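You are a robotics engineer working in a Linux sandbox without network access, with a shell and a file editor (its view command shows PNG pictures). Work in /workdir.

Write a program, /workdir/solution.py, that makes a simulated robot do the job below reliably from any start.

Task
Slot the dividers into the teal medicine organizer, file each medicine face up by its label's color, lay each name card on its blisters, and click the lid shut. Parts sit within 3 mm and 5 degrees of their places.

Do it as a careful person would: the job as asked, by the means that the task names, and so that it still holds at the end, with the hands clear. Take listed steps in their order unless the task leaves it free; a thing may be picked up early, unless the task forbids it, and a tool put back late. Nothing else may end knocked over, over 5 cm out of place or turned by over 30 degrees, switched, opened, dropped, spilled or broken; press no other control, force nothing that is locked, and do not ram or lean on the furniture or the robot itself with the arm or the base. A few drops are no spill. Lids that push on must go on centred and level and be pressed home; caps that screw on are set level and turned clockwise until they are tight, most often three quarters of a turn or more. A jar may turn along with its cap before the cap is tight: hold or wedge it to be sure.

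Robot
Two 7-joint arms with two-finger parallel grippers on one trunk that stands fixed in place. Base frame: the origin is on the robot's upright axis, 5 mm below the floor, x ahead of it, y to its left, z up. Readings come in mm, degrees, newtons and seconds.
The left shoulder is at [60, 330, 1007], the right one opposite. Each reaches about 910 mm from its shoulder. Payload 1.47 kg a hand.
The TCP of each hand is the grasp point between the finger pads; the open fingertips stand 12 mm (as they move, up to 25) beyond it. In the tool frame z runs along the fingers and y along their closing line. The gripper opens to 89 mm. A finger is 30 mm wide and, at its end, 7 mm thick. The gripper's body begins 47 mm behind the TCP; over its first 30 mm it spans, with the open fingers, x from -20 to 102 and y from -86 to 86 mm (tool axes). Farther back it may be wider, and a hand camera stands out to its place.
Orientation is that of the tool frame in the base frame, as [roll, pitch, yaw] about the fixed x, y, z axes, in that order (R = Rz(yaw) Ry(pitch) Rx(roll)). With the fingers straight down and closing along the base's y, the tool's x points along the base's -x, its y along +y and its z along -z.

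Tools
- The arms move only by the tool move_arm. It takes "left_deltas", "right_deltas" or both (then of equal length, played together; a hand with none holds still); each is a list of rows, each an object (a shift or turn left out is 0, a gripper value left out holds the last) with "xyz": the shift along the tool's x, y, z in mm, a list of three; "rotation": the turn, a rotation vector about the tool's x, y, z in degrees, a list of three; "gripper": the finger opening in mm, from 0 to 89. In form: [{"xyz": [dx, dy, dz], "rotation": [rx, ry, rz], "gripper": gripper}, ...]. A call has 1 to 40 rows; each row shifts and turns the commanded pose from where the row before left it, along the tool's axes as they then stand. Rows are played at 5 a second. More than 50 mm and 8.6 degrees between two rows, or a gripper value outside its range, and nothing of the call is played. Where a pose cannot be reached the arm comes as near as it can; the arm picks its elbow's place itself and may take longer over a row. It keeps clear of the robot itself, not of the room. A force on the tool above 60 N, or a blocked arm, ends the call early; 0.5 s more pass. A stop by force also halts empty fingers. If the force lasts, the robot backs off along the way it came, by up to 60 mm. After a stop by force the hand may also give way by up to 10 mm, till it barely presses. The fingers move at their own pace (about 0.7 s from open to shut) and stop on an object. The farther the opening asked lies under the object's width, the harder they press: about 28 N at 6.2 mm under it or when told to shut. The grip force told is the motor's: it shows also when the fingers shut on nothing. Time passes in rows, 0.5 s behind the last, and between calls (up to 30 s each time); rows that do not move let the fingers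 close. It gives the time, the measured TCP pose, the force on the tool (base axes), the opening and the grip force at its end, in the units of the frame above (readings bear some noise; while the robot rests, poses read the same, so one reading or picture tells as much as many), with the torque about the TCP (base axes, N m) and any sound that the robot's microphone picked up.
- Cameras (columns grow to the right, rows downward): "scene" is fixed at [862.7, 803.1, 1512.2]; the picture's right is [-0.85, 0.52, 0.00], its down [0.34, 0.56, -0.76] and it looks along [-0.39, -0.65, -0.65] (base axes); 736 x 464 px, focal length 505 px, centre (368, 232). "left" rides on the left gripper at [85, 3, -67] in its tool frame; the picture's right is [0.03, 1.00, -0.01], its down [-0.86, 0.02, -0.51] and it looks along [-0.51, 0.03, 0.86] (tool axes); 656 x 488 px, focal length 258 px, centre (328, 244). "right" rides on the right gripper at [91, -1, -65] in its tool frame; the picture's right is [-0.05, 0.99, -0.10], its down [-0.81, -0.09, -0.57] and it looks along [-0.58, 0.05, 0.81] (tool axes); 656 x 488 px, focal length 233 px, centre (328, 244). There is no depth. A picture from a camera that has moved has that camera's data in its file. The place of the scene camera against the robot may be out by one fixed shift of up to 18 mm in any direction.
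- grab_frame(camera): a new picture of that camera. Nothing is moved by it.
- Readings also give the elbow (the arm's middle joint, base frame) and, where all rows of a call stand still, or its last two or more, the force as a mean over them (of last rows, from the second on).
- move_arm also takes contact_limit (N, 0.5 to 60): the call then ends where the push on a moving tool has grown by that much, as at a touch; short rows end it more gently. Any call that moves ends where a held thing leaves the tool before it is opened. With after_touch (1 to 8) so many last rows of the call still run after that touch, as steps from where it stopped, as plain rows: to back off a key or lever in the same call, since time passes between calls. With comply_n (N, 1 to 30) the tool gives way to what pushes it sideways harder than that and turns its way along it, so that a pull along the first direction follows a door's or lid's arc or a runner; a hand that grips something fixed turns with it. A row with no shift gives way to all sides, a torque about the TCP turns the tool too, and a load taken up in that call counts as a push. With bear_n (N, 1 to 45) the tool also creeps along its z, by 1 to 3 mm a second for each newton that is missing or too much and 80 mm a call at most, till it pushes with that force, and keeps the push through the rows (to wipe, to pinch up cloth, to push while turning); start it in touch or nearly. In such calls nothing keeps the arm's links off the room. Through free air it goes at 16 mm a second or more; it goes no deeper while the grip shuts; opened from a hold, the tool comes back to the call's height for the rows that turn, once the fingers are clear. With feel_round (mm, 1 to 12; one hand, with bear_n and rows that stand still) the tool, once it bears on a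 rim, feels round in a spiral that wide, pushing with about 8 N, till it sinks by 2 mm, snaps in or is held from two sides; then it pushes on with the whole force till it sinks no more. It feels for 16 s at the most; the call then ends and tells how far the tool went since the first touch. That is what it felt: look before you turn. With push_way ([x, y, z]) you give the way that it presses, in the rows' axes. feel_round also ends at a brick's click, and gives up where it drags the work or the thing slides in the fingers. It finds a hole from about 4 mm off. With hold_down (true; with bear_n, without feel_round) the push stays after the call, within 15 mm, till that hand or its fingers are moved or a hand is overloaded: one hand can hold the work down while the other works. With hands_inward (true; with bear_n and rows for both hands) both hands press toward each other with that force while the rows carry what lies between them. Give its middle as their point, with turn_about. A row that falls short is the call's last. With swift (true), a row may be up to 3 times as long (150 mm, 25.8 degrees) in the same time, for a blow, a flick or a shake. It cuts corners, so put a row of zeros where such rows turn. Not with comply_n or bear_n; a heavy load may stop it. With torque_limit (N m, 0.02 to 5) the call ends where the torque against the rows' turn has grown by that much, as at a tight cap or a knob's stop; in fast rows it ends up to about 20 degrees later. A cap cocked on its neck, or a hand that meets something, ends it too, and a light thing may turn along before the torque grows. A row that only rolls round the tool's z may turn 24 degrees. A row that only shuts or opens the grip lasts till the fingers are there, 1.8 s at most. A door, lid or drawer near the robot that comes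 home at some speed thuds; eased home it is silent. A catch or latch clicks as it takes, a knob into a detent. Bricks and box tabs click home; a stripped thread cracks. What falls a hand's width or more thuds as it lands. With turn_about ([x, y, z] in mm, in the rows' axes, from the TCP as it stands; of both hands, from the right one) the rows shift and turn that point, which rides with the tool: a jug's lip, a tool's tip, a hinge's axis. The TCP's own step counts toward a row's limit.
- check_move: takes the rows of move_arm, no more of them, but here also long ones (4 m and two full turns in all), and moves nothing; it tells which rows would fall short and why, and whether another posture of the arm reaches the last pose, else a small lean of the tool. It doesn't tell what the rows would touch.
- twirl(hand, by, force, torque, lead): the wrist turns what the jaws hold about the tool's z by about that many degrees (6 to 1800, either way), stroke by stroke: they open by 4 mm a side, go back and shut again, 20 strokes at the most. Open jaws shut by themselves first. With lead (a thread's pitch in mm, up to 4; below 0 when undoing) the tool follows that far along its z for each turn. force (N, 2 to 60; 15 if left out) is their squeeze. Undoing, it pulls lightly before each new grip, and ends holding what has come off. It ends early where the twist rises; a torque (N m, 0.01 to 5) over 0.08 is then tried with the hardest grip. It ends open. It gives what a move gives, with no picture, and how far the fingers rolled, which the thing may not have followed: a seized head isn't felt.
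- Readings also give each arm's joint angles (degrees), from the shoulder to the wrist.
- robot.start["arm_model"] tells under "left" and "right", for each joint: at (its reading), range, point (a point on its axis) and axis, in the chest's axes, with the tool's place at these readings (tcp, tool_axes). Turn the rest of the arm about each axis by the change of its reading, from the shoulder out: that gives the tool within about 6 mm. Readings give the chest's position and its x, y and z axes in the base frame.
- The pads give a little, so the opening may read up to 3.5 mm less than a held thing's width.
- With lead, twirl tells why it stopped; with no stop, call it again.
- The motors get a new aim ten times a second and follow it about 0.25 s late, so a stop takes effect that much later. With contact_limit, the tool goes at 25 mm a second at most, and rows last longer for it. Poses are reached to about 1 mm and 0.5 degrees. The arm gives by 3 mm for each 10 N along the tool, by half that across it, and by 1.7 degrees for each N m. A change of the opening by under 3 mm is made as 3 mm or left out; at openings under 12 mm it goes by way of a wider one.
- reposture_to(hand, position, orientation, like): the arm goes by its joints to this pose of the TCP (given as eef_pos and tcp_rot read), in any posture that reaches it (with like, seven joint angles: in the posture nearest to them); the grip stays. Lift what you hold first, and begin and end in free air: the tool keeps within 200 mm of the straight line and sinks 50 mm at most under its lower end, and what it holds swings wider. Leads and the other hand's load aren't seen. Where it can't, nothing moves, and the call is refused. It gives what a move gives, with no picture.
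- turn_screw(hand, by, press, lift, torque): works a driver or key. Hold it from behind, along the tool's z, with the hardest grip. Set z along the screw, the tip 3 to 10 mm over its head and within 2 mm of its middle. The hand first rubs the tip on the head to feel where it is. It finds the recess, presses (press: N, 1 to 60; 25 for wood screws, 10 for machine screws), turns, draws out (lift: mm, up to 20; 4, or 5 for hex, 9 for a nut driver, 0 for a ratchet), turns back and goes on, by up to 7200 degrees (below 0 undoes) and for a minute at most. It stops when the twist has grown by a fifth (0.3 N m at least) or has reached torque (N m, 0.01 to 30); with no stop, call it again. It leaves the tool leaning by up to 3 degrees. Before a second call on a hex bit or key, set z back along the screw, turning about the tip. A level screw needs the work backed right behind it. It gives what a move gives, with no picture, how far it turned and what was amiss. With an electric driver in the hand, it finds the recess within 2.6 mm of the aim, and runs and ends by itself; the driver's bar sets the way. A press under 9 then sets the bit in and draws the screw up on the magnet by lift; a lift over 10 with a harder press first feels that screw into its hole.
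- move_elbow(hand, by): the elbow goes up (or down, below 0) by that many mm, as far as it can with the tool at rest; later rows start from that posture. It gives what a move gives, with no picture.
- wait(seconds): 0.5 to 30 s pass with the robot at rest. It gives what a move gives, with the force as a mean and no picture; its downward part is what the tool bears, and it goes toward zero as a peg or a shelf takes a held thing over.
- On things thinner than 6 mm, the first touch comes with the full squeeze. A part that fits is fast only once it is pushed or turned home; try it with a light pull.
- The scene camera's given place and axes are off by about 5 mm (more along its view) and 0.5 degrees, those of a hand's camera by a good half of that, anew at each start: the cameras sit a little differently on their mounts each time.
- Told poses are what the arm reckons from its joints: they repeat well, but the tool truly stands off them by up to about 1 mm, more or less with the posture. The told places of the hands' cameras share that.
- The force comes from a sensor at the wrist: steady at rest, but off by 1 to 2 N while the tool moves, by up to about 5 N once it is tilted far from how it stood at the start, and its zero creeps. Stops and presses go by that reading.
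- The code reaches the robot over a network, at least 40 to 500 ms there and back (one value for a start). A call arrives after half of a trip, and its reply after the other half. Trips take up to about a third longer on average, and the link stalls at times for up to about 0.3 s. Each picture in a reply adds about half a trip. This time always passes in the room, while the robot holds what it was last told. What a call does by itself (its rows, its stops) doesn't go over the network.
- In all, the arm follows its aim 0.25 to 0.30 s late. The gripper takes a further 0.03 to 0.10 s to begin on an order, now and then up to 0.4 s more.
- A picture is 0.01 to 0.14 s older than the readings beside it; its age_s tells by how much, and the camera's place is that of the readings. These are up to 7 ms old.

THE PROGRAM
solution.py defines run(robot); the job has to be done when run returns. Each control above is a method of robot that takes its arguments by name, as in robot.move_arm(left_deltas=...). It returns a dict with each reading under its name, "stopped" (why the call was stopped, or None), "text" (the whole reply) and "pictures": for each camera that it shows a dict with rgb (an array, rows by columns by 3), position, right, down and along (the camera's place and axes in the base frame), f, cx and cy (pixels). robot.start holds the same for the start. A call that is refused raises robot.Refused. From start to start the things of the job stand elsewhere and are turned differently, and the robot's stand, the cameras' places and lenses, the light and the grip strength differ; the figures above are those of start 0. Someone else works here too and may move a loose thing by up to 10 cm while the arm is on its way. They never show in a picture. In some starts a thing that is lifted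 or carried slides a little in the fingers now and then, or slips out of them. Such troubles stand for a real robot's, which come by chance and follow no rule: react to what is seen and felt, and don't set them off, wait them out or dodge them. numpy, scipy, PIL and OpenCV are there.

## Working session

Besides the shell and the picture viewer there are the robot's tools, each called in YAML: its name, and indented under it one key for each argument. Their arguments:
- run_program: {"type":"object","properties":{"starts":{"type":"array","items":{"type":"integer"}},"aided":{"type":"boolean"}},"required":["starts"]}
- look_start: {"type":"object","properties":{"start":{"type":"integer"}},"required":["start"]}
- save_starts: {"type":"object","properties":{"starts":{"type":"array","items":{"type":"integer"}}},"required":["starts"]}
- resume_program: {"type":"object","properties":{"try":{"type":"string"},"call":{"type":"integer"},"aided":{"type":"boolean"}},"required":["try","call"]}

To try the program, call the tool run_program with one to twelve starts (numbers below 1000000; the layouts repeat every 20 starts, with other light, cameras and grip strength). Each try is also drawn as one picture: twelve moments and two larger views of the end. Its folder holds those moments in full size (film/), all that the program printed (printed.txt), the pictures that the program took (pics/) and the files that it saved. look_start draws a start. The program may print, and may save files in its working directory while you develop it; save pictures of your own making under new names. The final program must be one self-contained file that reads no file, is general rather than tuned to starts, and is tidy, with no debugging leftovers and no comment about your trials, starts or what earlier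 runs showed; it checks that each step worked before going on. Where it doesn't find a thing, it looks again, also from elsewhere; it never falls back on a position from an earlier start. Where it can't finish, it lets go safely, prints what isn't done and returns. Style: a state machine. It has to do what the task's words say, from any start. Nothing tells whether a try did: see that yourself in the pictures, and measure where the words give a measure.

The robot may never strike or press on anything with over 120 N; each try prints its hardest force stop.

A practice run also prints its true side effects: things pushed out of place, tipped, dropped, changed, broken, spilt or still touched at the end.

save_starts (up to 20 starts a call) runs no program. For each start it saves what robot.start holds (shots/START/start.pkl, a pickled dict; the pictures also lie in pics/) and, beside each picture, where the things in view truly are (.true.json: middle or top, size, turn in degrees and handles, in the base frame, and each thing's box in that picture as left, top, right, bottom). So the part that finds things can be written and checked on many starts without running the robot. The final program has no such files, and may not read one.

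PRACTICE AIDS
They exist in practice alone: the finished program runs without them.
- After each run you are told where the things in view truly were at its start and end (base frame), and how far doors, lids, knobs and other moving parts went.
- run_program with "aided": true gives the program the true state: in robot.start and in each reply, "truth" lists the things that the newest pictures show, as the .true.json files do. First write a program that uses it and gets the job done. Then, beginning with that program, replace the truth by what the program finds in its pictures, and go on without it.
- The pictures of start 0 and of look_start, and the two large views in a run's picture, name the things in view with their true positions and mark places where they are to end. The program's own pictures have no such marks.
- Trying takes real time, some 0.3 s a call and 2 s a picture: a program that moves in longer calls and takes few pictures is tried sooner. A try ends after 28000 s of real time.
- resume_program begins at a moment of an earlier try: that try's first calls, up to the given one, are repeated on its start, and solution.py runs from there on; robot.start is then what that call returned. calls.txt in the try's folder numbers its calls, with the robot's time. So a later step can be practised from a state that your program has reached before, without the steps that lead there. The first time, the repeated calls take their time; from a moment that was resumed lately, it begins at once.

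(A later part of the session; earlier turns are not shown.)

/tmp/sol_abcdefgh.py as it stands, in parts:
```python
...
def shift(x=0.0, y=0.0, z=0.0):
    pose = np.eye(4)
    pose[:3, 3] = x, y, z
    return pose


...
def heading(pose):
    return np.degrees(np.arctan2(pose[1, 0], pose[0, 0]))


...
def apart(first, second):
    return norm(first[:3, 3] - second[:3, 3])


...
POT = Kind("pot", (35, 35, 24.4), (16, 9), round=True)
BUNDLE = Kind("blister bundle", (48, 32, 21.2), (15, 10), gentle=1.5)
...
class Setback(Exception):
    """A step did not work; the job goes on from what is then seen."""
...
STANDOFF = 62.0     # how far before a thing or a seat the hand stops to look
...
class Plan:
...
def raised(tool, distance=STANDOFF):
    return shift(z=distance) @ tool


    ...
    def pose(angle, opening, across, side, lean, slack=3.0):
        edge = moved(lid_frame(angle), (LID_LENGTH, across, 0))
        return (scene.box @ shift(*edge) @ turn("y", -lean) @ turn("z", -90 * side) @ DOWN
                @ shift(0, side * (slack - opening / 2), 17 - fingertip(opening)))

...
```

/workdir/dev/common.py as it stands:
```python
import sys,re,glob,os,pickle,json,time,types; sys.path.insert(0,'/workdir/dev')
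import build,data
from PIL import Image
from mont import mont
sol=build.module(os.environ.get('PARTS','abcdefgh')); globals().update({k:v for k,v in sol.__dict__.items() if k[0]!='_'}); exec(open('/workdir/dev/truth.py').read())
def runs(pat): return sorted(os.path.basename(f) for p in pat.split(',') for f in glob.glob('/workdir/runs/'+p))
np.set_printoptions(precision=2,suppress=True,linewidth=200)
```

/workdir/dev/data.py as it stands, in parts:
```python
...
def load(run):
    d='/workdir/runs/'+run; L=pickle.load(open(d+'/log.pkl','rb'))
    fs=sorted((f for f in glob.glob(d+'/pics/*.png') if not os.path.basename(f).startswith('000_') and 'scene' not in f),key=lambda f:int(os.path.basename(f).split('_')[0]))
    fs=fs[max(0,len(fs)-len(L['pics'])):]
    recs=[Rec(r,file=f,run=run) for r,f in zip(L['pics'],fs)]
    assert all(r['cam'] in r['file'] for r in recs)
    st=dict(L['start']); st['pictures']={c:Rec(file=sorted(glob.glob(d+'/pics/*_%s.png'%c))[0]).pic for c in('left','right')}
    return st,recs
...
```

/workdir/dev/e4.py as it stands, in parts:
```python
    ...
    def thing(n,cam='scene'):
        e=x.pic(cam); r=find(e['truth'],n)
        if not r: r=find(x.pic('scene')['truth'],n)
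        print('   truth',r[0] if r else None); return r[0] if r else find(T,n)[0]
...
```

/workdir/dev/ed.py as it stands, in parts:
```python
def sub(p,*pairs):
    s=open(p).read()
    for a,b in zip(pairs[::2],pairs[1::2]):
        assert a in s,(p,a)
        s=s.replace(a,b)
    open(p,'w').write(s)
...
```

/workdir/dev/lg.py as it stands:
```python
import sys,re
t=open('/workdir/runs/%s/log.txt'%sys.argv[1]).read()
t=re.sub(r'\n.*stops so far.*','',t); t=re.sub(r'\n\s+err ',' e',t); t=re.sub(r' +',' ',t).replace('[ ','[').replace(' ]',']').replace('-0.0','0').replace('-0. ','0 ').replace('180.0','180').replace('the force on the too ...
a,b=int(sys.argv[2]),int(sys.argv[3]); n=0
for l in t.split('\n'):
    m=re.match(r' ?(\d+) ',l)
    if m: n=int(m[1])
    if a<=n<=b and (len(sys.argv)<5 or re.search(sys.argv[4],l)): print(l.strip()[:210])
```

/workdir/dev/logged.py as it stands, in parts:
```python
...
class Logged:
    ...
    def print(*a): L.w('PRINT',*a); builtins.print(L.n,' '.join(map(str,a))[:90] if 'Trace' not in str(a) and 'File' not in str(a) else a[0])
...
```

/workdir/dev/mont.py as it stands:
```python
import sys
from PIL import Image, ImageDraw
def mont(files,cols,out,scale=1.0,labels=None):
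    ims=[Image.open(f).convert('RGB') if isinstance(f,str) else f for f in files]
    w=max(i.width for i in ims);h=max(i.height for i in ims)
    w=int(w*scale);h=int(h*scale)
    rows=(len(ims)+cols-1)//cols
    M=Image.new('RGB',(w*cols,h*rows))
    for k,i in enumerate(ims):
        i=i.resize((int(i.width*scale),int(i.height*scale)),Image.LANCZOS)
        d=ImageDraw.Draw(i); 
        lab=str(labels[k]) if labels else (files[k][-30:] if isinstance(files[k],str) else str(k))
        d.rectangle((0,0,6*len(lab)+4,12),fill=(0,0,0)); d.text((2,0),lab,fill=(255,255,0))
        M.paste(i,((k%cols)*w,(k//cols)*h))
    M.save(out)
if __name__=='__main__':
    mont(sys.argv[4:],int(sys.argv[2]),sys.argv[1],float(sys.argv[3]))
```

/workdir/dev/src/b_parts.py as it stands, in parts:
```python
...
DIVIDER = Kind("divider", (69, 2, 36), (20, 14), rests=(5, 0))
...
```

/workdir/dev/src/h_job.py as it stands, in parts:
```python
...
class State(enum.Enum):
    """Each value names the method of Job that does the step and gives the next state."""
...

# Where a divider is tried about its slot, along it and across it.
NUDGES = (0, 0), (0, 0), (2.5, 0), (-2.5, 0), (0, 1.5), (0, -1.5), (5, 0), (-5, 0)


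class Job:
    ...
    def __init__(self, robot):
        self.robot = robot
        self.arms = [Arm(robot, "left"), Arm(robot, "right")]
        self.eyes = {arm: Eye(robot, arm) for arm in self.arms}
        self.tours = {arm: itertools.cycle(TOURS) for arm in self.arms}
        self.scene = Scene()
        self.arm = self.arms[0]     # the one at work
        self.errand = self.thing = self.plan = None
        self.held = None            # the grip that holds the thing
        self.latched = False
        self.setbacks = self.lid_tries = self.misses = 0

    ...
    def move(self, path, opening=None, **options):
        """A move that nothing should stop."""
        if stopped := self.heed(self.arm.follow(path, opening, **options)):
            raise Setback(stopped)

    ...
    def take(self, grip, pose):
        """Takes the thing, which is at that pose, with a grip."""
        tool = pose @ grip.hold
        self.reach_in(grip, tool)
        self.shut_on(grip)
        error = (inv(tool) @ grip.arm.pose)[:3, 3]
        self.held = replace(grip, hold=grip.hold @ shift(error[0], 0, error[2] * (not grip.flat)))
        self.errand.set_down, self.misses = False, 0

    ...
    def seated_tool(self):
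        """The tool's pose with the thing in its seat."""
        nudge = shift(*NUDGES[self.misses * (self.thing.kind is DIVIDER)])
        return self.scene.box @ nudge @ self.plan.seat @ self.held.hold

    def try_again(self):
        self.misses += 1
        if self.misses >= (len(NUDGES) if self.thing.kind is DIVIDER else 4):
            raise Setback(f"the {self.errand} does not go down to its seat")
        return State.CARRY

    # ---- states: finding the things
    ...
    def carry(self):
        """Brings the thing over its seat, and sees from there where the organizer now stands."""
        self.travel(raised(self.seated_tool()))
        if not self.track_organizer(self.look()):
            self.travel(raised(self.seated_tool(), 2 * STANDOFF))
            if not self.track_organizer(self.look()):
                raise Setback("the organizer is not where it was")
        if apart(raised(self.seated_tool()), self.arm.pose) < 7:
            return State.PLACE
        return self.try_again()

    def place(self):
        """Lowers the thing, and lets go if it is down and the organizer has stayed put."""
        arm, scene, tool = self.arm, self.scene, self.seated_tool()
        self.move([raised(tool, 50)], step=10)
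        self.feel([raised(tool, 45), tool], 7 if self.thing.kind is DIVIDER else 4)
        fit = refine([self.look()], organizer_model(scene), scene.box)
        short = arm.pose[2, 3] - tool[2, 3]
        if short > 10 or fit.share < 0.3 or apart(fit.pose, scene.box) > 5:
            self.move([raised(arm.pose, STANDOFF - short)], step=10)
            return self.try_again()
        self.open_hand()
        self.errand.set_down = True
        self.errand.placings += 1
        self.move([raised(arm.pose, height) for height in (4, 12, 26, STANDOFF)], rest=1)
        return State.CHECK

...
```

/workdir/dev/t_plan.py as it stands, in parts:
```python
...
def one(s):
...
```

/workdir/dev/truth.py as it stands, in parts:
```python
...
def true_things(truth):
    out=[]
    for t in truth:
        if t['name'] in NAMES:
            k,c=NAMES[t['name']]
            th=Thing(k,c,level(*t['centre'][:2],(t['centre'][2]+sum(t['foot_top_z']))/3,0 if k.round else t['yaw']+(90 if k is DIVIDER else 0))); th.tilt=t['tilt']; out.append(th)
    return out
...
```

```bash
cd /workdir/dev && python3 lg.py 027_start421 136 147 | cut -c1-170; python3 lg.py 027_start430 118 127| cut -c1-170; python3 - <<'E'
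from vd import *
for run,c,lo,hi in (('027_start421','green',130,200),('027_start430','blue',115,180)):
    st,recs=load(run); last=None
    for r in recs:
        if lo<r['n']<hi and r['truth']:
            for t in true_things(r['truth']):
                if t.kind is BUNDLE and t.colour==c:
                    s=str((np.round(t.pose[:3,3]),round(heading(t.pose))))
                    if s!=last: print(run,r['n'],r['state'],s)
                    last=s
E
grep -n "BOX\|FIT\|CHK\|^-- appr" ../runs/027_start422/log.txt | head -60 | cut -c1-100
```

```text
136 232.1 l n5 574.9 62.5 931.8 | 179.8 0.0 -135.2 | F 0.2 0.0 0.0 | g o 37.6 0.0 el 1255 j 13 24 18 -8 tw 77 e[0.6 0.6 -0.6] [0.1 0. -0.]
-- check
137 pic left
138 233.4 l n3 572.0 130.2 956.0 | 179.7 0.0 -135.2 | F 0.2 0.3 -0.5 | g o 37.6 0.1 el 1274 j 7 16 17 -5 tw 70 e[-0.6 0.1 0.8] [-0.1 0. 0.]
139 pic left
BOX 0.94 752 moved 0.5 E [0.7 0.4 0.4] -0.1
CHK pot 0.76 2 off 1.2 0.0 E [-0.6 0.1 0.6] 0
-- approach green blister bundle cost 8 lean 0
140 241.9 l n33 486.6 364.5 946.2 | 179.7 0.1 93.6 | F 0.0 0.1 -0.1 | g 50.0 o 49.6 0.0 el 1304 j -4 -7 -0 0 tw 269 e[-0.3 -1.1 1.1] [-0.3 -0.1 -0.2]
141 pic left
142 243.3 l n3 435.1 406.8 921.8 | -179.8 0.2 93.5 | F 0.6 0.0 -0.2 | g 50.0 o 49.6 0.1 el 1304 j -7 -13 -4 -1 tw 263 e[0 0. 0.5] [0.2 -0.2 -0.1]
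143 pic left
FIT blister bundle 0.91 2 off 275.9 2.2 E [0.6 0.7 0.7] -0.9
-- grasp
144 246.4 l n11 437.1 405.0 868.8 | 180 -0.2 92.2 | F 0.2 -0.1 -0.1 | g o 49.6 0.1 el 1304 j -7 -8 -4 -1 tw 262 cont=4 e[-0.4 0.4 -0.2] [0. 0.2 -0.1]
145 247.7 l n3 436.5 405.6 860.9 | 180 -0.2 92.2 | F 0.0 0.2 -0.3 | g o 49.6 0.1 el 1304 j -7 -7 -4 -1 tw 262 cont=3 e[0.2 -0.2 -0.3] [0. 0.2 -0.1]
146 249.1 l n3 436.6 405.6 861.0 | 179.9 -0.2 91.6 | F 0.2 0.2 -0.3 | g 35.5 31.4 o 31.6 0.0 el 1304 j -7 -7 -4 -1 tw 261
147 250.5 l n3 436.6 405.6 861.0 | 179.9 -0.2 91.7 | F 0.2 0.3 -0.4 | g 35.2 31.2 o 31.6 0.1 el 1304 j -7 -7 -4 -1 tw 261
118 205.0 l n5 474.7 85.6 933.3 | 179.8 -0.1 -133.1 | F 0.4 0.3 0.1 | g o 41.2 0.0 el 1295 j 2 5 29 -3 tw 79 e[0.1 -0.6 -0.5] [0 0 0.]
-- check
119 pic left
120 206.4 l n3 468.9 153.4 958.1 | 179.8 -0.1 -133.1 | F 0.3 0.3 0.2 | g o 41.2 0.1 el 1303 j -2 -4 25 2 tw 69 e[-0.5 0.6 0.2] [0 0. -0.]
121 pic left
BOX 0.98 814 moved 0.5 E [0.4 0.4 0.] -0.2
CHK tub 0.67 2 off 0.8 0.0 E [0. 0.3 0.] 0.0
-- approach blue blister bundle cost 8 lean 0
122 215.8 l n34 399.0 276.2 944.2 | 179.7 0.2 101.6 | F 0.3 0.3 0.4 | g 50.0 o 50.0 0.1 el 1277 j -37 -32 41 23 tw 271 e[-0.5 -0.5 1.5] [-0.3 -0.2 0.3]
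123 pic left
124 217.2 l n3 439.5 331.8 921.4 | -179.9 0.2 102.1 | F 0.3 0.4 0.3 | g 50.0 o 50.0 0.1 el 1297 j -44 -19 42 15 tw 269 e[0.5 0.6 -0.7] [0.1 -0.2 -0.2]
125 pic left
FIT blister bundle 0.85 2 off 177.4 10.5 E [0.2 0. 0.3] 0.3
-- grasp
126 220.6 l n12 439.5 331.4 865.8 | -179.9 -0.4 102.1 | F 0.4 0.2 0.3 | g o 50.0 0.0 el 1301 j -46 -12 46 11 tw 273 cont=4 e[0.2 -0.4 0.5] [0.1 0.4 0.2]
127 221.7 l n2 439.7 330.8 857.9 | -180 0.1 102.6 | F 0.2 0.3 0.3 | g o 50.0 0.0 el 1302 j -46 -10 46 11 tw 274 cont=3 e[-0.4 -0.3 0.4] [0 -0.1 -0.3]
027_start421 131 carry (array([436., 406., 839.]), -87)
027_start421 159 search (array([500., 441., 839.]), -86)
027_start421 195 carry (array([503., 137., 906.]), -90)
027_start421 198 place (array([502., 138., 843.]), -90)
027_start430 116 place (array([440., 331., 837.]), 102)
027_start430 141 search (array([418., 418., 837.]), 102)
9:      BOX 0.98 328 moved 3.5 E [1.3 2.6 3.6] -0.3
25:      BOX 0.94 652 moved 0.0 E [ 0.8 -0.3 -0.5] -0.5
32:      BOX 0.94 651 moved 4.7 E [-3.9 -0.6 -1.1] -0.5
48:      BOX 0.94 650 moved 0.1 E [-2.3  0.8 -0.8] 0.0
49:-- approach white divider cost 11 lean 0
56:      FIT divider 0.80 2 off 330.9 3.3 E [ 4.4  0.1 -0.8] 0.7
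69:      BOX 0.95 626 moved 0.8 E [-2.3  0.2 -1.4] 0.1
84:      BOX 0.95 628 moved 0.4 E [-2.3  0.3 -1. ] 0.1
99:      BOX 0.95 629 moved 0.2 E [-2.2  0.3 -1.2] 0.1
114:      BOX 0.95 593 moved 0.2 E [-2.4  0.2 -1.3] 0.1
129:      BOX 0.95 628 moved 0.3 E [-2.2  0.4 -1.3] 0.1
144:      BOX 0.95 624 moved 0.4 E [-2.4  0.2 -1. ] 0.1
159:      BOX 0.95 629 moved 0.3 E [-1.5  0.2 -1.2] 0.1
174:      BOX 0.96 595 moved 0.4 E [-2.2 -0.7 -1.3] 0.1
198:      BOX 0.95 648 moved 1.0 E [-2.1  0.3 -1. ] 0.0
219:      BOX 0.94 636 moved 2.5 E [ 0.2 -0.7 -0.5] -0.5
235:-- approach white divider cost 6 lean 0
244:      FIT divider 0.70 2 off 279.5 7.6 E [16.7 -0.6 -0.5] -0.0
261:      BOX 0.94 622 moved 1.7 E [-1.2  0.2 -0.7] 0.1
283:      BOX 0.94 621 moved 2.2 E [ 0.5 -1.1 -0.1] -0.5
299:-- approach white divider cost 87 lean 25
307:      FIT divider None
311:      FIT divider None
318:      BOX 0.93 648 moved 0.6 E [ 0.5 -1.1 -0.7] -0.4
340:      BOX 0.93 645 moved 3.1 E [-2.3 -0.  -1.1] 0.1
356:-- approach white divider cost 11 lean 0
363:      FIT divider 0.90 2 off 330.8 2.8 E [ 1.2 -0.2 -1.1] 0.2
376:      BOX 0.96 627 moved 0.6 E [-2.2 -0.6 -1.2] 0.1
391:      BOX 0.95 1120 moved 1.4 E [-2.3  0.  -0.9] 0.5
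392:      CHK divider 0.92 2 off 0.5 0.2 E [-2.7  0.  -0.9] -0.3
393:-- approach white divider cost 6 lean 0
400:      FIT divider 0.81 2 off 202.0 8.2 E [ 1.9 -0.5 -0.9] 0.3
413:      BOX 0.96 591 moved 0.2 E [-2.1 -0.1 -0.9] 0.4
428:      BOX 0.92 1015 moved 0.9 E [-2.7 -0.3 -0.2] -0.3
429:      CHK divider 0.91 2 off 0.5 0.1 E [ 2.6  0.1 -0.2] -0.4
430:-- approach white divider cost 6 lean 0
437:      FIT divider 0.93 2 off 229.6 8.5 E [ 2.2  0.2 -0.2] 0.3
438:-- approach white divider cost 5 lean 0
448:      FIT divider 0.85 2 off 229.4 8.3 E [ 2.2 -0.  -0.2] 0.4
465:      BOX 0.94 627 moved 1.4 E [-1.8  0.7 -0.5] -0.3
487:      BOX 0.93 616 moved 2.3 E [ 0.2 -0.5 -0.2] -0.8
503:-- approach white divider cost 6 lean 0
512:      FIT divider 0.97 2 off 228.9 7.5 E [ 2.   0.2 -0.2] -0.3
525:      BOX 0.98 456 moved 2.3 E [-1.8 -0.1 -1.3] -0.3
540:      BOX 0.95 967 moved 1.2 E [-2.1  0.1 -1. ] 0.5
541:      CHK divider 0.84 2 off 0.8 0.6 E [ 2.3  0.6 -1. ] 0.1
542:-- approach white divider cost 5 lean 0
549:      FIT divider 0.97 2 off 123.5 8.1 E [ 1.4 -0.5 -1. ] 0.5
566:      BOX 0.93 555 moved 1.3 E [-0.9  0.5 -1. ] 0.6
588:      BOX 0.93 542 moved 2.2 E [ 0.7 -0.7 -0.1] 0.1
604:-- approach white divider cost 67 lean 18
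612:      FIT divider None
616:      FIT divider None
623:      BOX 0.94 592 moved 0.4 E [ 0.8 -0.9 -0.4] 0.1
645:      BOX 0.91 618 moved 3.1 E [-2.1  0.1 -1. ] 0.6
661:-- approach white divider cost 6 lean 0
668:      FIT divider 0.93 2 off 123.0 7.6 E [ 2.6  0.1 -1. ] 0.0
681:      BOX 0.96 426 moved 0.6 E [-2.  -0.5 -1.1] 0.5
696:      BOX 0.95 954 moved 0.7 E [-1.9  0.2 -1. ] 0.6
697:      CHK divider 0.92 2 off 0.6 0.4 E [ 1.4  0.6 -1. ] 0.0
```

```bash
cd /workdir/dev && python3 lg.py 027_start422 33 100 | grep -v "pic\|BOX\|^--" | cut -c1-150 | sed 's/ el [0-9]* j.*tw [0-9]*//' | head -50; grep -h -A3 -- "-- place" ../runs/02[47]_*/log.txt | grep "cont=7" | sed 's/.*| F//; s/| g.*cont=7//' | cut -c1-50 | awk '{print int($3+0.5), $4}' | sort -n | uniq -c
```

```text
33 85.2 r n12 459.7 -162.6 874.9 | 180 -0.2 3.4 | F -0.1 0.1 -0.1 | g o 19.6 0.1 cont=4 e[0.1 -0.8 0.4] [0 0.2 0.3]
34 86.2 r n2 459.0 -163.5 867.2 | 179.9 -0.2 3.9 | F -0.1 0.0 -0.1 | g o 19.6 0.0 cont=3 e[-0.6 0.1 0.1] [-0.1 0.2 -0.2]
35 87.4 r n2 459.2 -163.5 867.2 | -179.6 0.0 3.9 | F -0.1 -0.1 -0.1 | g 0.0 o 1.9 24.4
36 88.9 r n4 459.7 -163.6 929.9 | -179.8 0.3 4.0 | F -0.1 -0.1 -0.7 | g o 1.9 24.5 e[0.5 -0.3 -0.7] [-0.2 -0.3 -0.1]
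37 94.9 r n27 505.3 164.5 931.6 | -179.9 0.0 -173.1 | F -0.1 -0.3 -0.5 | g o 1.9 24.7 e[0.1 0. 1.6] [0.1 0. 0.1]
39 96.2 r n2 505.5 163.7 921.4 | -180 0.1 -172.7 | F 0.1 -0.2 -0.3 | g o 1.9 24.4 e[-0.1 -0.2 -0.8] [0 -0.1 -0.2]
40 98.1 r n12 505.2 164.5 907.0 | -179.9 0.1 -173.2 | F -0.1 0.0 -0.3 | g o 1.9 23.8 cont=7 STOP row 7 (right hand): forc
41 99.6 r n15 505.3 164.8 905.6 | 180 -0.1 -173.1 | F 0.0 -0.3 -0.4 | g o 1.9 24.2 cont=7 STOP row 4 (right hand): force;
43 101.0 r n3 505.5 164.5 932.9 | 179.9 -0.1 -173.1 | F 0.0 0.1 -0.6 | g o 1.9 24.0 e[-0.2 -0.3 -0.3] [-0.1 0 -0.]
44 102.0 r n2 504.8 163.8 933.0 | 179.9 -0.1 -173.1 | F 0.3 -0.1 -0.5 | g o 1.9 24.1 e[0.6 -0.1 -0.4] [-0.1 0.1 0.2]
46 103.3 r n2 506.1 164.3 920.4 | -179.6 0.1 -172.6 | F 0.0 -0.4 -0.3 | g o 1.9 23.9 e[-0.7 0.2 0.6] [0.4 -0.1 -0.3]
47 105.2 r n11 505.2 163.6 905.0 | 179.7 0.3 -173.1 | F -0.2 -0.1 -0.1 | g o 1.9 24.8 cont=7 STOP row 6 (right hand): for
48 106.7 r n14 505.6 164.2 903.0 | 179.6 0.1 -173.1 | F 0.0 -0.3 -0.3 | g o 1.9 24.3 cont=7 STOP row 5 (right hand): forc
50 108.5 r n4 504.9 163.9 933.3 | 179.6 0.1 -173.1 | F 0.0 -0.1 -0.4 | g o 1.9 23.9 e[0.7 -0.2 -0.3] [0. 0. 0.]
51 109.7 r n2 507.9 164.4 932.8 | -179.7 -0.2 -172.7 | F -0.1 -0.4 -0.2 | g o 1.9 24.0 e[0 0. 0.2] [0.3 0.2 -0.2]
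53 111.1 r n2 508.0 164.0 920.4 | -180 0.3 -173.0 | F 0.0 -0.3 -0.4 | g o 1.9 24.1 e[0 -0.4 0.4] [0. -0.3 0.1]
54 113.2 r n11 509.2 164.7 901.1 | 179.9 -0.2 -173.1 | F 0.1 -0.1 -0.7 | g o 1.9 24.2 cont=7 STOP row 8 (right hand): for
55 114.9 r n13 508.1 164.7 898.9 | 179.8 -0.4 -173.0 | F 0.0 0.0 -0.2 | g o 1.9 24.0 cont=7 STOP row 5 (right hand): forc
57 116.5 r n4 507.4 164.8 933.0 | -179.8 -0.2 -172.5 | F 0.1 0.1 -0.6 | g o 1.9 23.4 e[0.7 0.2 -0.2] [0.4 -0.2 -0.5]
58 117.6 r n2 502.7 164.0 933.1 | 179.9 0.3 -173.0 | F 0.0 0.0 -0.3 | g o 1.9 25.0 e[0.2 0.3 -0.3] [-0.1 -0.3 0.1]
60 118.8 r n2 503.2 163.3 920.8 | -179.9 -0.2 -173.0 | F -0.1 0.0 -0.5 | g o 1.9 23.9 e[-0.4 -0.4 -0.1] [0.1 0.2 0.1]
61 121.1 r n12 503.1 163.9 898.5 | 180 -0.2 -173.0 | F -0.2 -0.2 -0.1 | g o 1.9 24.3 cont=7 STOP row 8 (right hand): forc
62 122.6 r n12 503.3 164.5 897.7 | 179.9 -0.1 -173.0 | F 0.0 0.0 -0.4 | g o 1.9 24.2 cont=7 STOP row 5 (right hand): forc
64 124.2 r n4 503.0 164.0 933.6 | 179.9 -0.2 -173.0 | F -0.1 0.0 -0.2 | g o 1.9 24.6 e[0.4 -0.5 -0.9] [0 0.1 0.]
65 125.2 r n2 504.7 164.6 932.2 | 179.7 0.3 -173.0 | F -0.2 -0.1 -0.1 | g o 1.9 24.3 e[0.5 -0.8 0.5] [-0.3 -0.3 0.1]
67 126.5 r n2 505.9 165.8 920.6 | -179.7 0.1 -172.5 | F -0.1 -0.1 -0.2 | g o 1.9 24.4 e[-0.6 0.1 0.1] [0.3 -0.1 -0.4]
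68 128.8 r n11 505.3 166.3 896.3 | 179.9 -0.1 -173.0 | F 0.2 -0.1 -0.3 | g o 1.9 24.2 cont=7 STOP row 8 (right hand): for
69 130.3 r n11 505.1 166.4 894.8 | 179.9 -0.1 -173.0 | F 0.2 0.1 0.0 | g o 1.9 23.9 cont=7 STOP row 5 (right hand): force
71 131.9 r n4 504.2 166.4 933.3 | 179.8 -0.1 -172.9 | F 0.5 0.0 -0.3 | g o 1.9 24.5 e[0.9 0.1 -0.6] [-0.1 0. -0.1]
72 133.0 r n2 506.4 162.5 932.3 | -179.7 0.2 -173.1 | F 0.0 0.2 -0.6 | g o 1.9 24.3 e[-0.7 -0.3 0.4] [0.3 -0.2 0.2]
74 134.2 r n2 505.4 162.0 921.5 | 179.8 0.0 -173.1 | F 0.0 0.0 -0.7 | g o 1.9 24.3 e[0.1 -0.4 -0.5] [-0.2 0 0.2]
75 136.8 r n12 505.9 163.2 894.2 | 179.6 -0.1 -172.6 | F 0.1 0.1 -0.2 | g o 1.9 24.2 cont=7 STOP row 10 (right hand): for
76 138.3 r n10 505.5 162.7 892.9 | -179.9 0.1 -172.6 | F 0.1 0.0 -0.2 | g o 1.9 24.0 cont=7 STOP row 5 (right hand): forc
78 140.1 r n5 505.3 162.7 932.8 | -179.8 -0.4 -172.6 | F 0.3 -0.2 -0.2 | g o 1.9 24.6 e[0.2 0. 0.2] [0.1 0.5 -0.]
79 141.2 r n2 510.0 164.8 933.3 | 180 0.1 -173.1 | F 0.0 -0.1 -0.4 | g o 1.9 23.9 e[0.2 0.3 -0.3] [0. -0.1 0.2]
81 142.4 r n2 510.5 164.4 920.5 | -179.9 0.1 -173.1 | F 0.1 0.0 -0.3 | g o 1.9 23.8 e[-0.3 -0.4 0.3] [0.1 -0.1 0.2]
82 144.9 r n11 510.0 165.2 891.0 | -179.9 0.1 -172.6 | F 0.0 -0.1 0.2 | g o 1.9 23.4 cont=7 STOP row 9 (right hand): forc
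83 146.3 r n9 510.0 165.2 891.0 | -179.9 0.1 -172.6 | F -0.1 -0.1 0.2 | g o 1.9 24.1 cont=7 STOP row 4 (right hand): forc
85 148.1 r n5 509.8 165.7 933.0 | 180 0.1 -172.6 | F 0.0 0.0 -0.4 | g o 1.9 24.0 e[0.1 0.5 -0.2] [-0.1 0 0.]
86 149.2 r n2 500.7 163.0 932.7 | 180 0.1 -172.6 | F 0.0 0.0 -0.4 | g o 1.9 24.4 e[-0.4 -0.6 0.1] [0 -0.1 -0.3]
88 150.4 r n2 500.8 163.4 920.9 | -180 0.1 -173.2 | F 0.0 0.2 -0.4 | g o 1.9 24.5 e[-0.1 -0.1 -0.2] [0. -0.1 0.3]
89 152.9 r n12 500.6 163.9 893.5 | 179.7 -0.2 -173.1 | F -0.3 0.0 -0.5 | g o 1.9 24.1 cont=7 STOP row 10 (right hand): fo
90 154.4 r n10 500.6 164.4 892.6 | 180 -0.4 -172.7 | F 0.2 0.1 -0.3 | g o 1.9 24.2 cont=7 STOP row 4 (right hand): force;
92 156.3 r n5 499.7 163.4 932.4 | 179.9 -0.4 -172.7 | F -0.2 0.1 -0.7 | g o 1.9 24.1 e[1. -0.9 0.3] [-0.1 0. -0.]
PRINT place: the white divider does not go down to its seat
93 162.4 r n27 458.3 -163.3 929.9 | 179.8 -0.2 3.6 | F 0.1 0.0 -0.5 | g o 1.9 24.1 e[-0.9 -0.2 -0.7] [-0.2 0.2 0.1]
94 165.8 r n13 459.5 -163.0 870.7 | -179.8 0.0 3.7 | F -0.1 -0.1 -0.8 | g o 1.9 24.2 cont=4 STOP row 13 (right hand): forc
95 167.1 r n2 459.5 -163.0 870.7 | -179.8 0.0 3.7 | F 0.0 -0.1 -0.8 | g 14.0 o 13.9 0.0
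96 170.3 r n13 459.9 -163.4 932.3 | -179.8 0.0 3.7 | F 0.0 -0.1 -0.7 | g o 13.9 0.0 cont=12 e[0.4 0.2 0.4] [0. 0 -0.]
97 175.1 r n21 477.2 93.0 970.1 | -179.8 -0.1 145.3 | F -0.4 -0.2 -0.7 | g 89.0 o 88.8 0.0 e[0.4 0.6 -0.4] [0.2 0.1 0.1]
     40 0 
      8 0 STOP
     17 1 
      2 1 STOP
      2 2 
      4 3 
      2 4 
      1 6 
```

```bash
cd /workdir/dev && cat src/b_parts.py | sed -n 1,183p
```

```text
# --------------------------------------------------------------------------
# The things of the job, and the gripper
# --------------------------------------------------------------------------

@dataclass(frozen=True)
class Kind:
    """A sort of thing. Its frame is at its middle; it is gripped across its y."""
    name: str
    size: tuple
    bites: tuple = ()   # how far the fingertips may go below its top, best first
    gentle: float = 0   # the grip force that is enough for it, if it is delicate
    round: bool = False
    rests: tuple = (0,)  # how high above the counter it may be found lying
    seat_height: float = 4.0    # the same, once it is filed

    @property
    def block(self):
        return np.diag([*np.divide(self.size, 2), 1])

    @property
    def broadside(self):
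        """A frame in it whose z is its least extent, and its size in that frame."""
        frame = turn("x", 90 * (self.size[1] < self.size[2]))
        return frame, np.abs(self.size @ frame[:3, :3]).round(3)

    @property
    def spins(self):
        """Turns about its upright axis that leave its shape as it is."""
        return range(0, 360, 15 if self.round else 180)


DIVIDER = Kind("divider", (69, 2, 36), (20, 14), rests=(5, 0))
CARTON = Kind("carton", (54, 32, 24), (16, 9), gentle=1.5)
TUB = Kind("tub", (38, 38, 32), (18, 10), round=True)
POT = Kind("pot", (35, 35, 24.4), (16, 9), round=True)
BUNDLE = Kind("blister bundle", (48, 32, 21.2), (15, 10), gentle=1.5)
CARD = Kind("name card", (50, 38, 1.5), (8, 5), gentle=1.2, rests=(14, 0), seat_height=25.2)
HOLDER = Kind("divider holder", (128, 60, 15))

MEDICINES = {"red": CARTON, "purple": TUB, "yellow": POT,
             "blue": BUNDLE, "green": BUNDLE, "pink": BUNDLE}

HALF_DEPTH, HALF_WIDTH, RIM, WALL, FLOOR = 75.0, 115.0, 42.0, 2.0, 4.0
ROWS, COLUMNS, SLOTS = (-36.7, 36.7), (-75.4, 0.0, 75.4), (-37.7, 37.7)
HINGE = shift(76.5, 0, 43)
LID_LENGTH, LID_TOP = 156.0, 45.0

ORGANIZER = np.array(
    [block((x - WALL / 2, x + WALL / 2), (-HALF_WIDTH, HALF_WIDTH), (0, RIM))
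     for x in (WALL / 2 - HALF_DEPTH, 0, HALF_DEPTH - WALL / 2)]
    + [block((-HALF_DEPTH, HALF_DEPTH), (s * HALF_WIDTH, s * (HALF_WIDTH - WALL)), (0, RIM))
       for s in (-1, 1)])
RIBS = np.array([block(xs, (y - 4.2, y + 4.2), (0, RIM))       # in pairs, they form the slots
                 for xs in ((-73, -69), (-5.2, 5.2), (69, 73)) for y in SLOTS])
DOWN = turn("y", 180)


def lid_frame(angle):
    """In the organizer's frame: x from the hinge to the lid's edge, z to its inside."""
    return HINGE @ turn("y", angle - 180)


def fingertip(opening):
    """How far the fingertips stand beyond the tool's point."""
    return np.interp(opening, (0, 10, 20, 35, 50, 70, 89), (25, 25.5, 25.5, 24.9, 23.3, 19, 12.6))


PADS = [0, 4]   # among the gripper's blocks


@functools.cache
def gripper_blocks(opening):
    """Of each finger the pad, back, link and knuckle; then the body, the wrist and the camera."""
    gap, tip = opening / 2, fingertip(opening)
    knuckle = np.array([0, np.interp(opening, (0, 40, 89), (51, 69, 86)),
                        np.interp(opening, (0, 40, 89), (-36, -45, -70))])
    link = knuckle - (0, gap + 14, tip - 38)
    finger = np.array([
        block((-15, 15), (gap, gap + 7), (tip - 37, tip)),
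        block((-9, 9), (gap + 7, gap + 15), (tip - 45, tip - 8)),
        shift(*knuckle) @ turn("x", np.degrees(np.arctan2(link[2], link[1])))
        @ block((-8, 8), (-norm(link), 0), (-14, 0)),
        block((-8, 8), (40, knuckle[1]), (knuckle[2] - 30, knuckle[2]))])
    body = [block((-22, 30), (-52, 52), (-80, -45)),
            block((-38, 38), (-52, 52), (-150, -80)),
            block((-42, 42), (-42, 42), (-290, -150)),
            block((-56, -32), (-16, 16), (-115, -77)),
            block((74, 114), (-16, 16), (-95, -60)),
            block((37, 90), (-13, 13), (-125, -85))]
    return np.concatenate([finger, turn("z", 180) @ finger, body])


@dataclass(eq=False)
class Thing:
    kind: Kind
    colour: str
    pose: np.ndarray

    @property
    def block(self):
        return self.pose @ self.kind.block

    @property
    def fallen(self):
        return tilt(self.pose) > 15


@dataclass(eq=False)
class Errand:
    """One thing to be brought to its seat, a pose in the organizer's frame."""
    kind: Kind
    colour: str
    seat: np.ndarray
    stage: int
    tries: int = 0
    placings: int = 0
    set_down: bool = False
    done: bool = False

    def __str__(self):
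        return f"{self.colour} {self.kind.name}"

    def wants(self, thing):
        return (thing.kind, thing.colour) == (self.kind, self.colour)


def list_errands(labels):
    """The dividers, then the medicines by their labels' colours, then the cards on the blisters."""
    errands = [Errand(DIVIDER, "white", shift(x, y, FLOOR + DIVIDER.size[2] / 2), 0)
               for x in ROWS[::-1] for y in SLOTS[::-1]]
    for colour, kind in MEDICINES.items():
        floor = level(*labels[colour], FLOOR, -90)
        errands.append(Errand(kind, colour, floor @ shift(z=kind.size[2] / 2), 1))
        if kind is BUNDLE:
            errands.append(Errand(CARD, colour, floor @ shift(z=kind.size[2] + CARD.size[2] / 2), 2))
    return sorted(errands, key=lambda errand: errand.stage)


@dataclass
class Scene:
    """What is known of the counter: the organizer, its lid, the loose things, the errands."""
    box: np.ndarray = None
    lid: float = 120.0
    labels: dict = field(default_factory=dict)
    things: list = field(default_factory=list)
    errands: list = field(default_factory=list)
    shunned: list = field(default_factory=list)     # poses of the tool at which a grip failed

    @property
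    def counter(self):
        return self.box[2, 3]

    def loose(self, kind):
        return [thing for thing in self.things if thing.kind is kind]

    def contains(self, pose):
        x, y, _ = np.abs(moved(inv(self.box), pose[:3, 3]))
        return x < HALF_DEPTH and y < HALF_WIDTH

    def astray(self, thing):
        """Whether a thing has fallen, or is a divider that stands on its edge outside the holder."""
        return thing.fallen or (thing.kind is DIVIDER and thing.pose[2, 3] < self.counter + 20.5)

    def offset(self, pose, errand):
        """How far a pose is off an errand's seat, and by what angle."""
        error = inv(self.box @ errand.seat) @ pose
        yaw = 0 if errand.kind.round else wrap(heading(error), 180 if errand.kind is DIVIDER else 90)
        return max(norm(error[:2, 3]), abs(error[2, 3])), max(tilt(error), abs(yaw))

    def contents(self):
        """The organizer's walls and what has been put between them, in its frame."""
        filed = [e.seat @ e.kind.block for e in self.errands if e.done]
        return np.array([*ORGANIZER, *filed])

    def obstacles(self, but=None, lid=True):
        fixed = [*self.contents(), *RIBS, block((-900, 900), (-900, 900), (-50, -2))]
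        if lid:
            fixed.append(lid_frame(self.lid)
                         @ block((0, LID_LENGTH + 8), (-HALF_WIDTH - 3, HALF_WIDTH + 3), (-4, 4)))
        loose = [thing.block for thing in self.things if thing is not but]
        return np.array([*(self.box @ np.array(fixed)), *loose])
```

```bash
cd /workdir/dev && python3 - <<'E'
from vd import *
for run,k,c,lo,hi in (('027_start429',POT,'yellow',90,140),):
    st,recs=load(run); last=None
    for r in recs:
        if lo<r['n']<hi and r['truth']:
            for t in true_things(r['truth']):
                if t.kind is k and t.colour==c:
                    s=str((np.round(t.pose[:3,3]),round(heading(t.pose))))
                    if s!=last: print(run,r['n'],r['state'],s)
                    last=s
E
python3 lg.py 027_start422 232 243 | cut -c1-170| sed 's/ el [0-9]* j.*tw [0-9]*//'; python3 lg.py 027_start422 292 302 | cut -c1-170| sed 's/ el [0-9]* j.*tw [0-9]*//'
```

```text
027_start429 96 carry (array([362., 307., 835.]), 0)
027_start429 109 approach (array([364., 243., 835.]), 0)
232 477.2 r n18 299.1 -539.5 1081.3 | 179.8 0.0 78.9 | F -0.2 0.0 -0.7 | g o 19.9 0.1 e[0.4 -1. -0.5] [-0.2 0. -0.1]
233 reposture_to {'hand': 'right', 'position': [300.0, -540.1, 1080.8465586399607], 'orientation' None
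234 483.0 r n18 503.4 -123.4 954.3 | 179.9 0.2 179.2 | F -0.1 0.0 -0.6 | g 20.0 o 19.9 0.0 e[-0.2 0.3 -0.4] [-0.1 -0.2 0.1]
235 pic right
236 484.3 r n3 458.7 -73.7 928.6 | -179.8 -0.4 179.0 | F 0.0 0.0 -0.8 | g 20.0 o 19.9 0.2 e[0.1 -0.5 0.3] [0.2 0.4 0.3]
237 pic right
FIT divider 0.85 2 off 229.4 8.3 E [2.2 0 -0.2] 0.4
-- grasp
238 487.6 r n11 459.6 -72.5 875.3 | 179.9 0.1 179.5 | F -0.2 0.0 -0.7 | g o 19.9 0.0 cont=4 e[-0.8 0.4 -0.4] [-0.1 -0.1 -0.1]
239 488.8 r n3 458.5 -73.0 867.1 | 179.9 0.1 179.5 | F -0.2 0.2 -0.7 | g o 19.9 0.2 cont=3 e[0.3 -0.1 -0.2] [-0.1 -0.1 -0.1]
240 490.0 r n2 458.5 -73.0 867.0 | 179.9 0.1 179.5 | F -0.2 0.2 -0.6 | g 0.0 o 1.9 23.5
241 491.5 r n4 457.7 -73.4 927.9 | 179.9 0.1 179.5 | F -0.2 -0.2 -0.8 | g o 0.0 23.1 STOP row 4 (right hand): the held thing left the tool; e[0.
PRINT grasp: the white divider slipped out of the fingers
-- let_go
242 494.7 r n13 458.1 -73.1 990.0 | 179.8 0.1 179.5 | F -0.2 -0.1 -1.0 | g o 0.0 22.6 cont=12 e[-0.5 0.4 -0.1] [-0.1 0. -0.]
-- search
243 496.5 r n6 476.5 92.3 970.1 | -179.9 0.1 145.5 | F -0.1 -0.6 -0.6 | g 89.0 o 88.8 0.1 e[0.1 -0.6 0.7] [0.1 -0.1 -0.1]
292 592.6 r n12 459.8 -40.7 874.7 | -180 0.1 179.3 | F 0.0 -0.3 -0.5 | g o 19.9 0.2 cont=4 e[-0.2 -0.2 -0.6] [0. -0.1 0.2]
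293 593.9 r n3 459.7 -40.8 865.9 | -180 0.0 179.7 | F 0.0 -0.4 -0.2 | g o 19.9 0.0 cont=3 e[-0.1 -0.3 0.2] [0. 0. -0.2]
294 595.3 r n2 459.9 -40.7 865.8 | -180 0.1 179.7 | F 0.1 -0.5 -0.2 | g 0.0 o 1.9 24.8
295 596.7 r n4 459.4 -40.3 927.2 | 179.9 0.1 179.8 | F -0.2 -0.5 -0.6 | g o 0.0 22.2 STOP row 4 (right hand): the held thing left the tool; e[0
PRINT grasp: the white divider slipped out of the fingers
-- let_go
296 600.0 r n13 459.2 -40.0 989.5 | 179.9 0.0 179.8 | F 0.2 -0.3 -0.5 | g o 0.0 22.8 cont=12 e[0.1 0.4 -0.3] [0 0.1 0.]
-- search
297 602.6 r n10 450.5 140.7 968.4 | 179.9 0.1 120.2 | F -0.2 -0.6 -0.4 | g 89.0 o 88.8 0.2 e[-0.1 -0.6 1.6] [-0.1 -0.1 0.1]
298 pic right
BOX 0.93 555 moved 1.3 E [-0.9 0.5 -1.] 0.6
299 605.5 r n10 406.0 -36.9 1010.6 | 179.7 0.1 -179.5 | F 0.1 -0.3 -0.5 | g 89.0 o 88.8 0.1 e[-0.9 -0.8 -0.6] [-0.3 -0.1 -0.1]
300 pic right
301 608.0 r n9 530.7 -291.6 1041.5 | -179.5 0.0 124.6 | F -0.2 -0.3 -0.4 | g 89.0 o 88.8 0.0 e[-0.1 0.7 -1.5] [0.5 0. 0.]
302 pic right
```

```bash
cd /workdir/dev && python3 - <<'E'
from ed import *
sub('src/h_job.py','''# Where a divider is tried about its slot, along it and across it.
NUDGES = (0, 0), (0, 0), (2.5, 0), (-2.5, 0), (0, 1.5), (0, -1.5), (5, 0), (-5, 0)
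''','''# Where a divider is tried along its slot, by how often the slot has refused one.
NUDGES = 0, 0, 2.5, -2.5, 0, 4.5, -4.5
''','''        nudge = shift(*NUDGES[self.misses * (self.thing.kind is DIVIDER)])
        return self.scene.box @ nudge @ self.plan.seat @ self.held.hold

    def try_again(self):
        self.misses += 1
        if self.misses >= (len(NUDGES) if self.thing.kind is DIVIDER else 4):
            raise Setback(f"the {self.errand} does not go down to its seat")
        return State.CARRY
''','''        nudge = NUDGES[self.errand.refusals % len(NUDGES)] * (self.thing.kind is DIVIDER)
        return self.scene.box @ shift(nudge) @ self.plan.seat @ self.held.hold

    def follow_organizer(self):
        self.pursuits += 1
        if self.pursuits > 3:
            raise Setback("the organizer does not stay put")
        return State.CARRY
''','''            return State.PLACE
        return self.try_again()
''','''            return State.PLACE
        return self.follow_organizer()
''','''        if short > 10 or fit.share < 0.3 or apart(fit.pose, scene.box) > 5:
            self.move([raised(arm.pose, STANDOFF - short)], step=10)
            return self.try_again()
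''','''        shifted = fit.share < 0.3 or apart(fit.pose, scene.box) > 5
        if shifted or short > 10:
            self.move([raised(arm.pose, STANDOFF - short)], step=10)
            if shifted:
                return self.follow_organizer()
            self.errand.refusals += 1
            raise Setback(f"the {self.errand} does not go down to its seat")
''','self.errand.set_down, self.misses = False, 0','self.errand.set_down, self.pursuits = False, 0','self.lid_tries = self.misses = 0','self.lid_tries = self.pursuits = 0')
sub('src/b_parts.py','''    placings: int = 0
''','''    refusals: int = 0
    placings: int = 0
''')
E
grep -n "misses" src/h_job.py resume.py; time python3 t_plan.py | tail -25; cd .. && python3 dev/build.py abcdefgh dev/truth.py dev/logged.py
```

```text
0 2.6s divw r c17 l20 g6.2 | carr [  -0.   -0. -180.] b21 l c21 l0 g5.7 | namb r c29 l20 g8.1 | namg r c28 l20 g8.1
1 2.4s carr [  -0.   -0. -180.] b21 l c21 l0 g11.7
2 4.1s carr [4. 0. 0.] b28 l c29 l10 g14.5 | blip l c21 l25 g4.1 | namg r c39 l25 g4.2
3 2.4s carr [0. 0. 0.] b21 l c21 l0 g11.7
4 3.0s carr [4. 0. 0.] b27 l c41 l20 g12.5
5 2.5s carr [0. 0. 0.] b21 l c20 l0 g11.7
6 2.3s carr [  -0.   -0. -180.] b21 l c21 l0 g11.7
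7 2.4s carr [  -0.   -0. -180.] b21 l c20 l0 g8.7
8 2.5s carr [0. 0. 0.] b21 l c21 l0 g11.7
9 2.3s carr [0. 0. 0.] b21 r c23 l0 g11.0
10 3.3s carr [  -0.   -0. -180.] b21 l c25 l0 g11.7
11 2.6s carr [  0.   0. 180.] b21 l c23 l0 g11.7
12 2.8s carr [ 4. -0.  0.] b27 l c62 l20 g1.9
13 2.6s carr [0. 0. 0.] b21 l c21 l0 g11.7
14 2.4s carr [  0.   0. 180.] b21 l c27 l0 g7.9
15 3.3s carr [0. 0. 0.] b21 l c20 l0 g5.9
16 2.8s carr [  -0.   -0. -180.] b21 l c21 l0 g11.7
17 2.5s carr [  0.   0. 180.] b21 l c20 l0 g11.7
18 2.5s carr [  -0.   -0. -180.] b21 l c21 l0 g11.7
19 2.9s carr [0. 0. 0.] b21 l c19 l0 g11.7 | namg r c33 l25 g4.7
2033 lines
real	0m29.064s
user	0m54.418s
sys	0m0.129s
```

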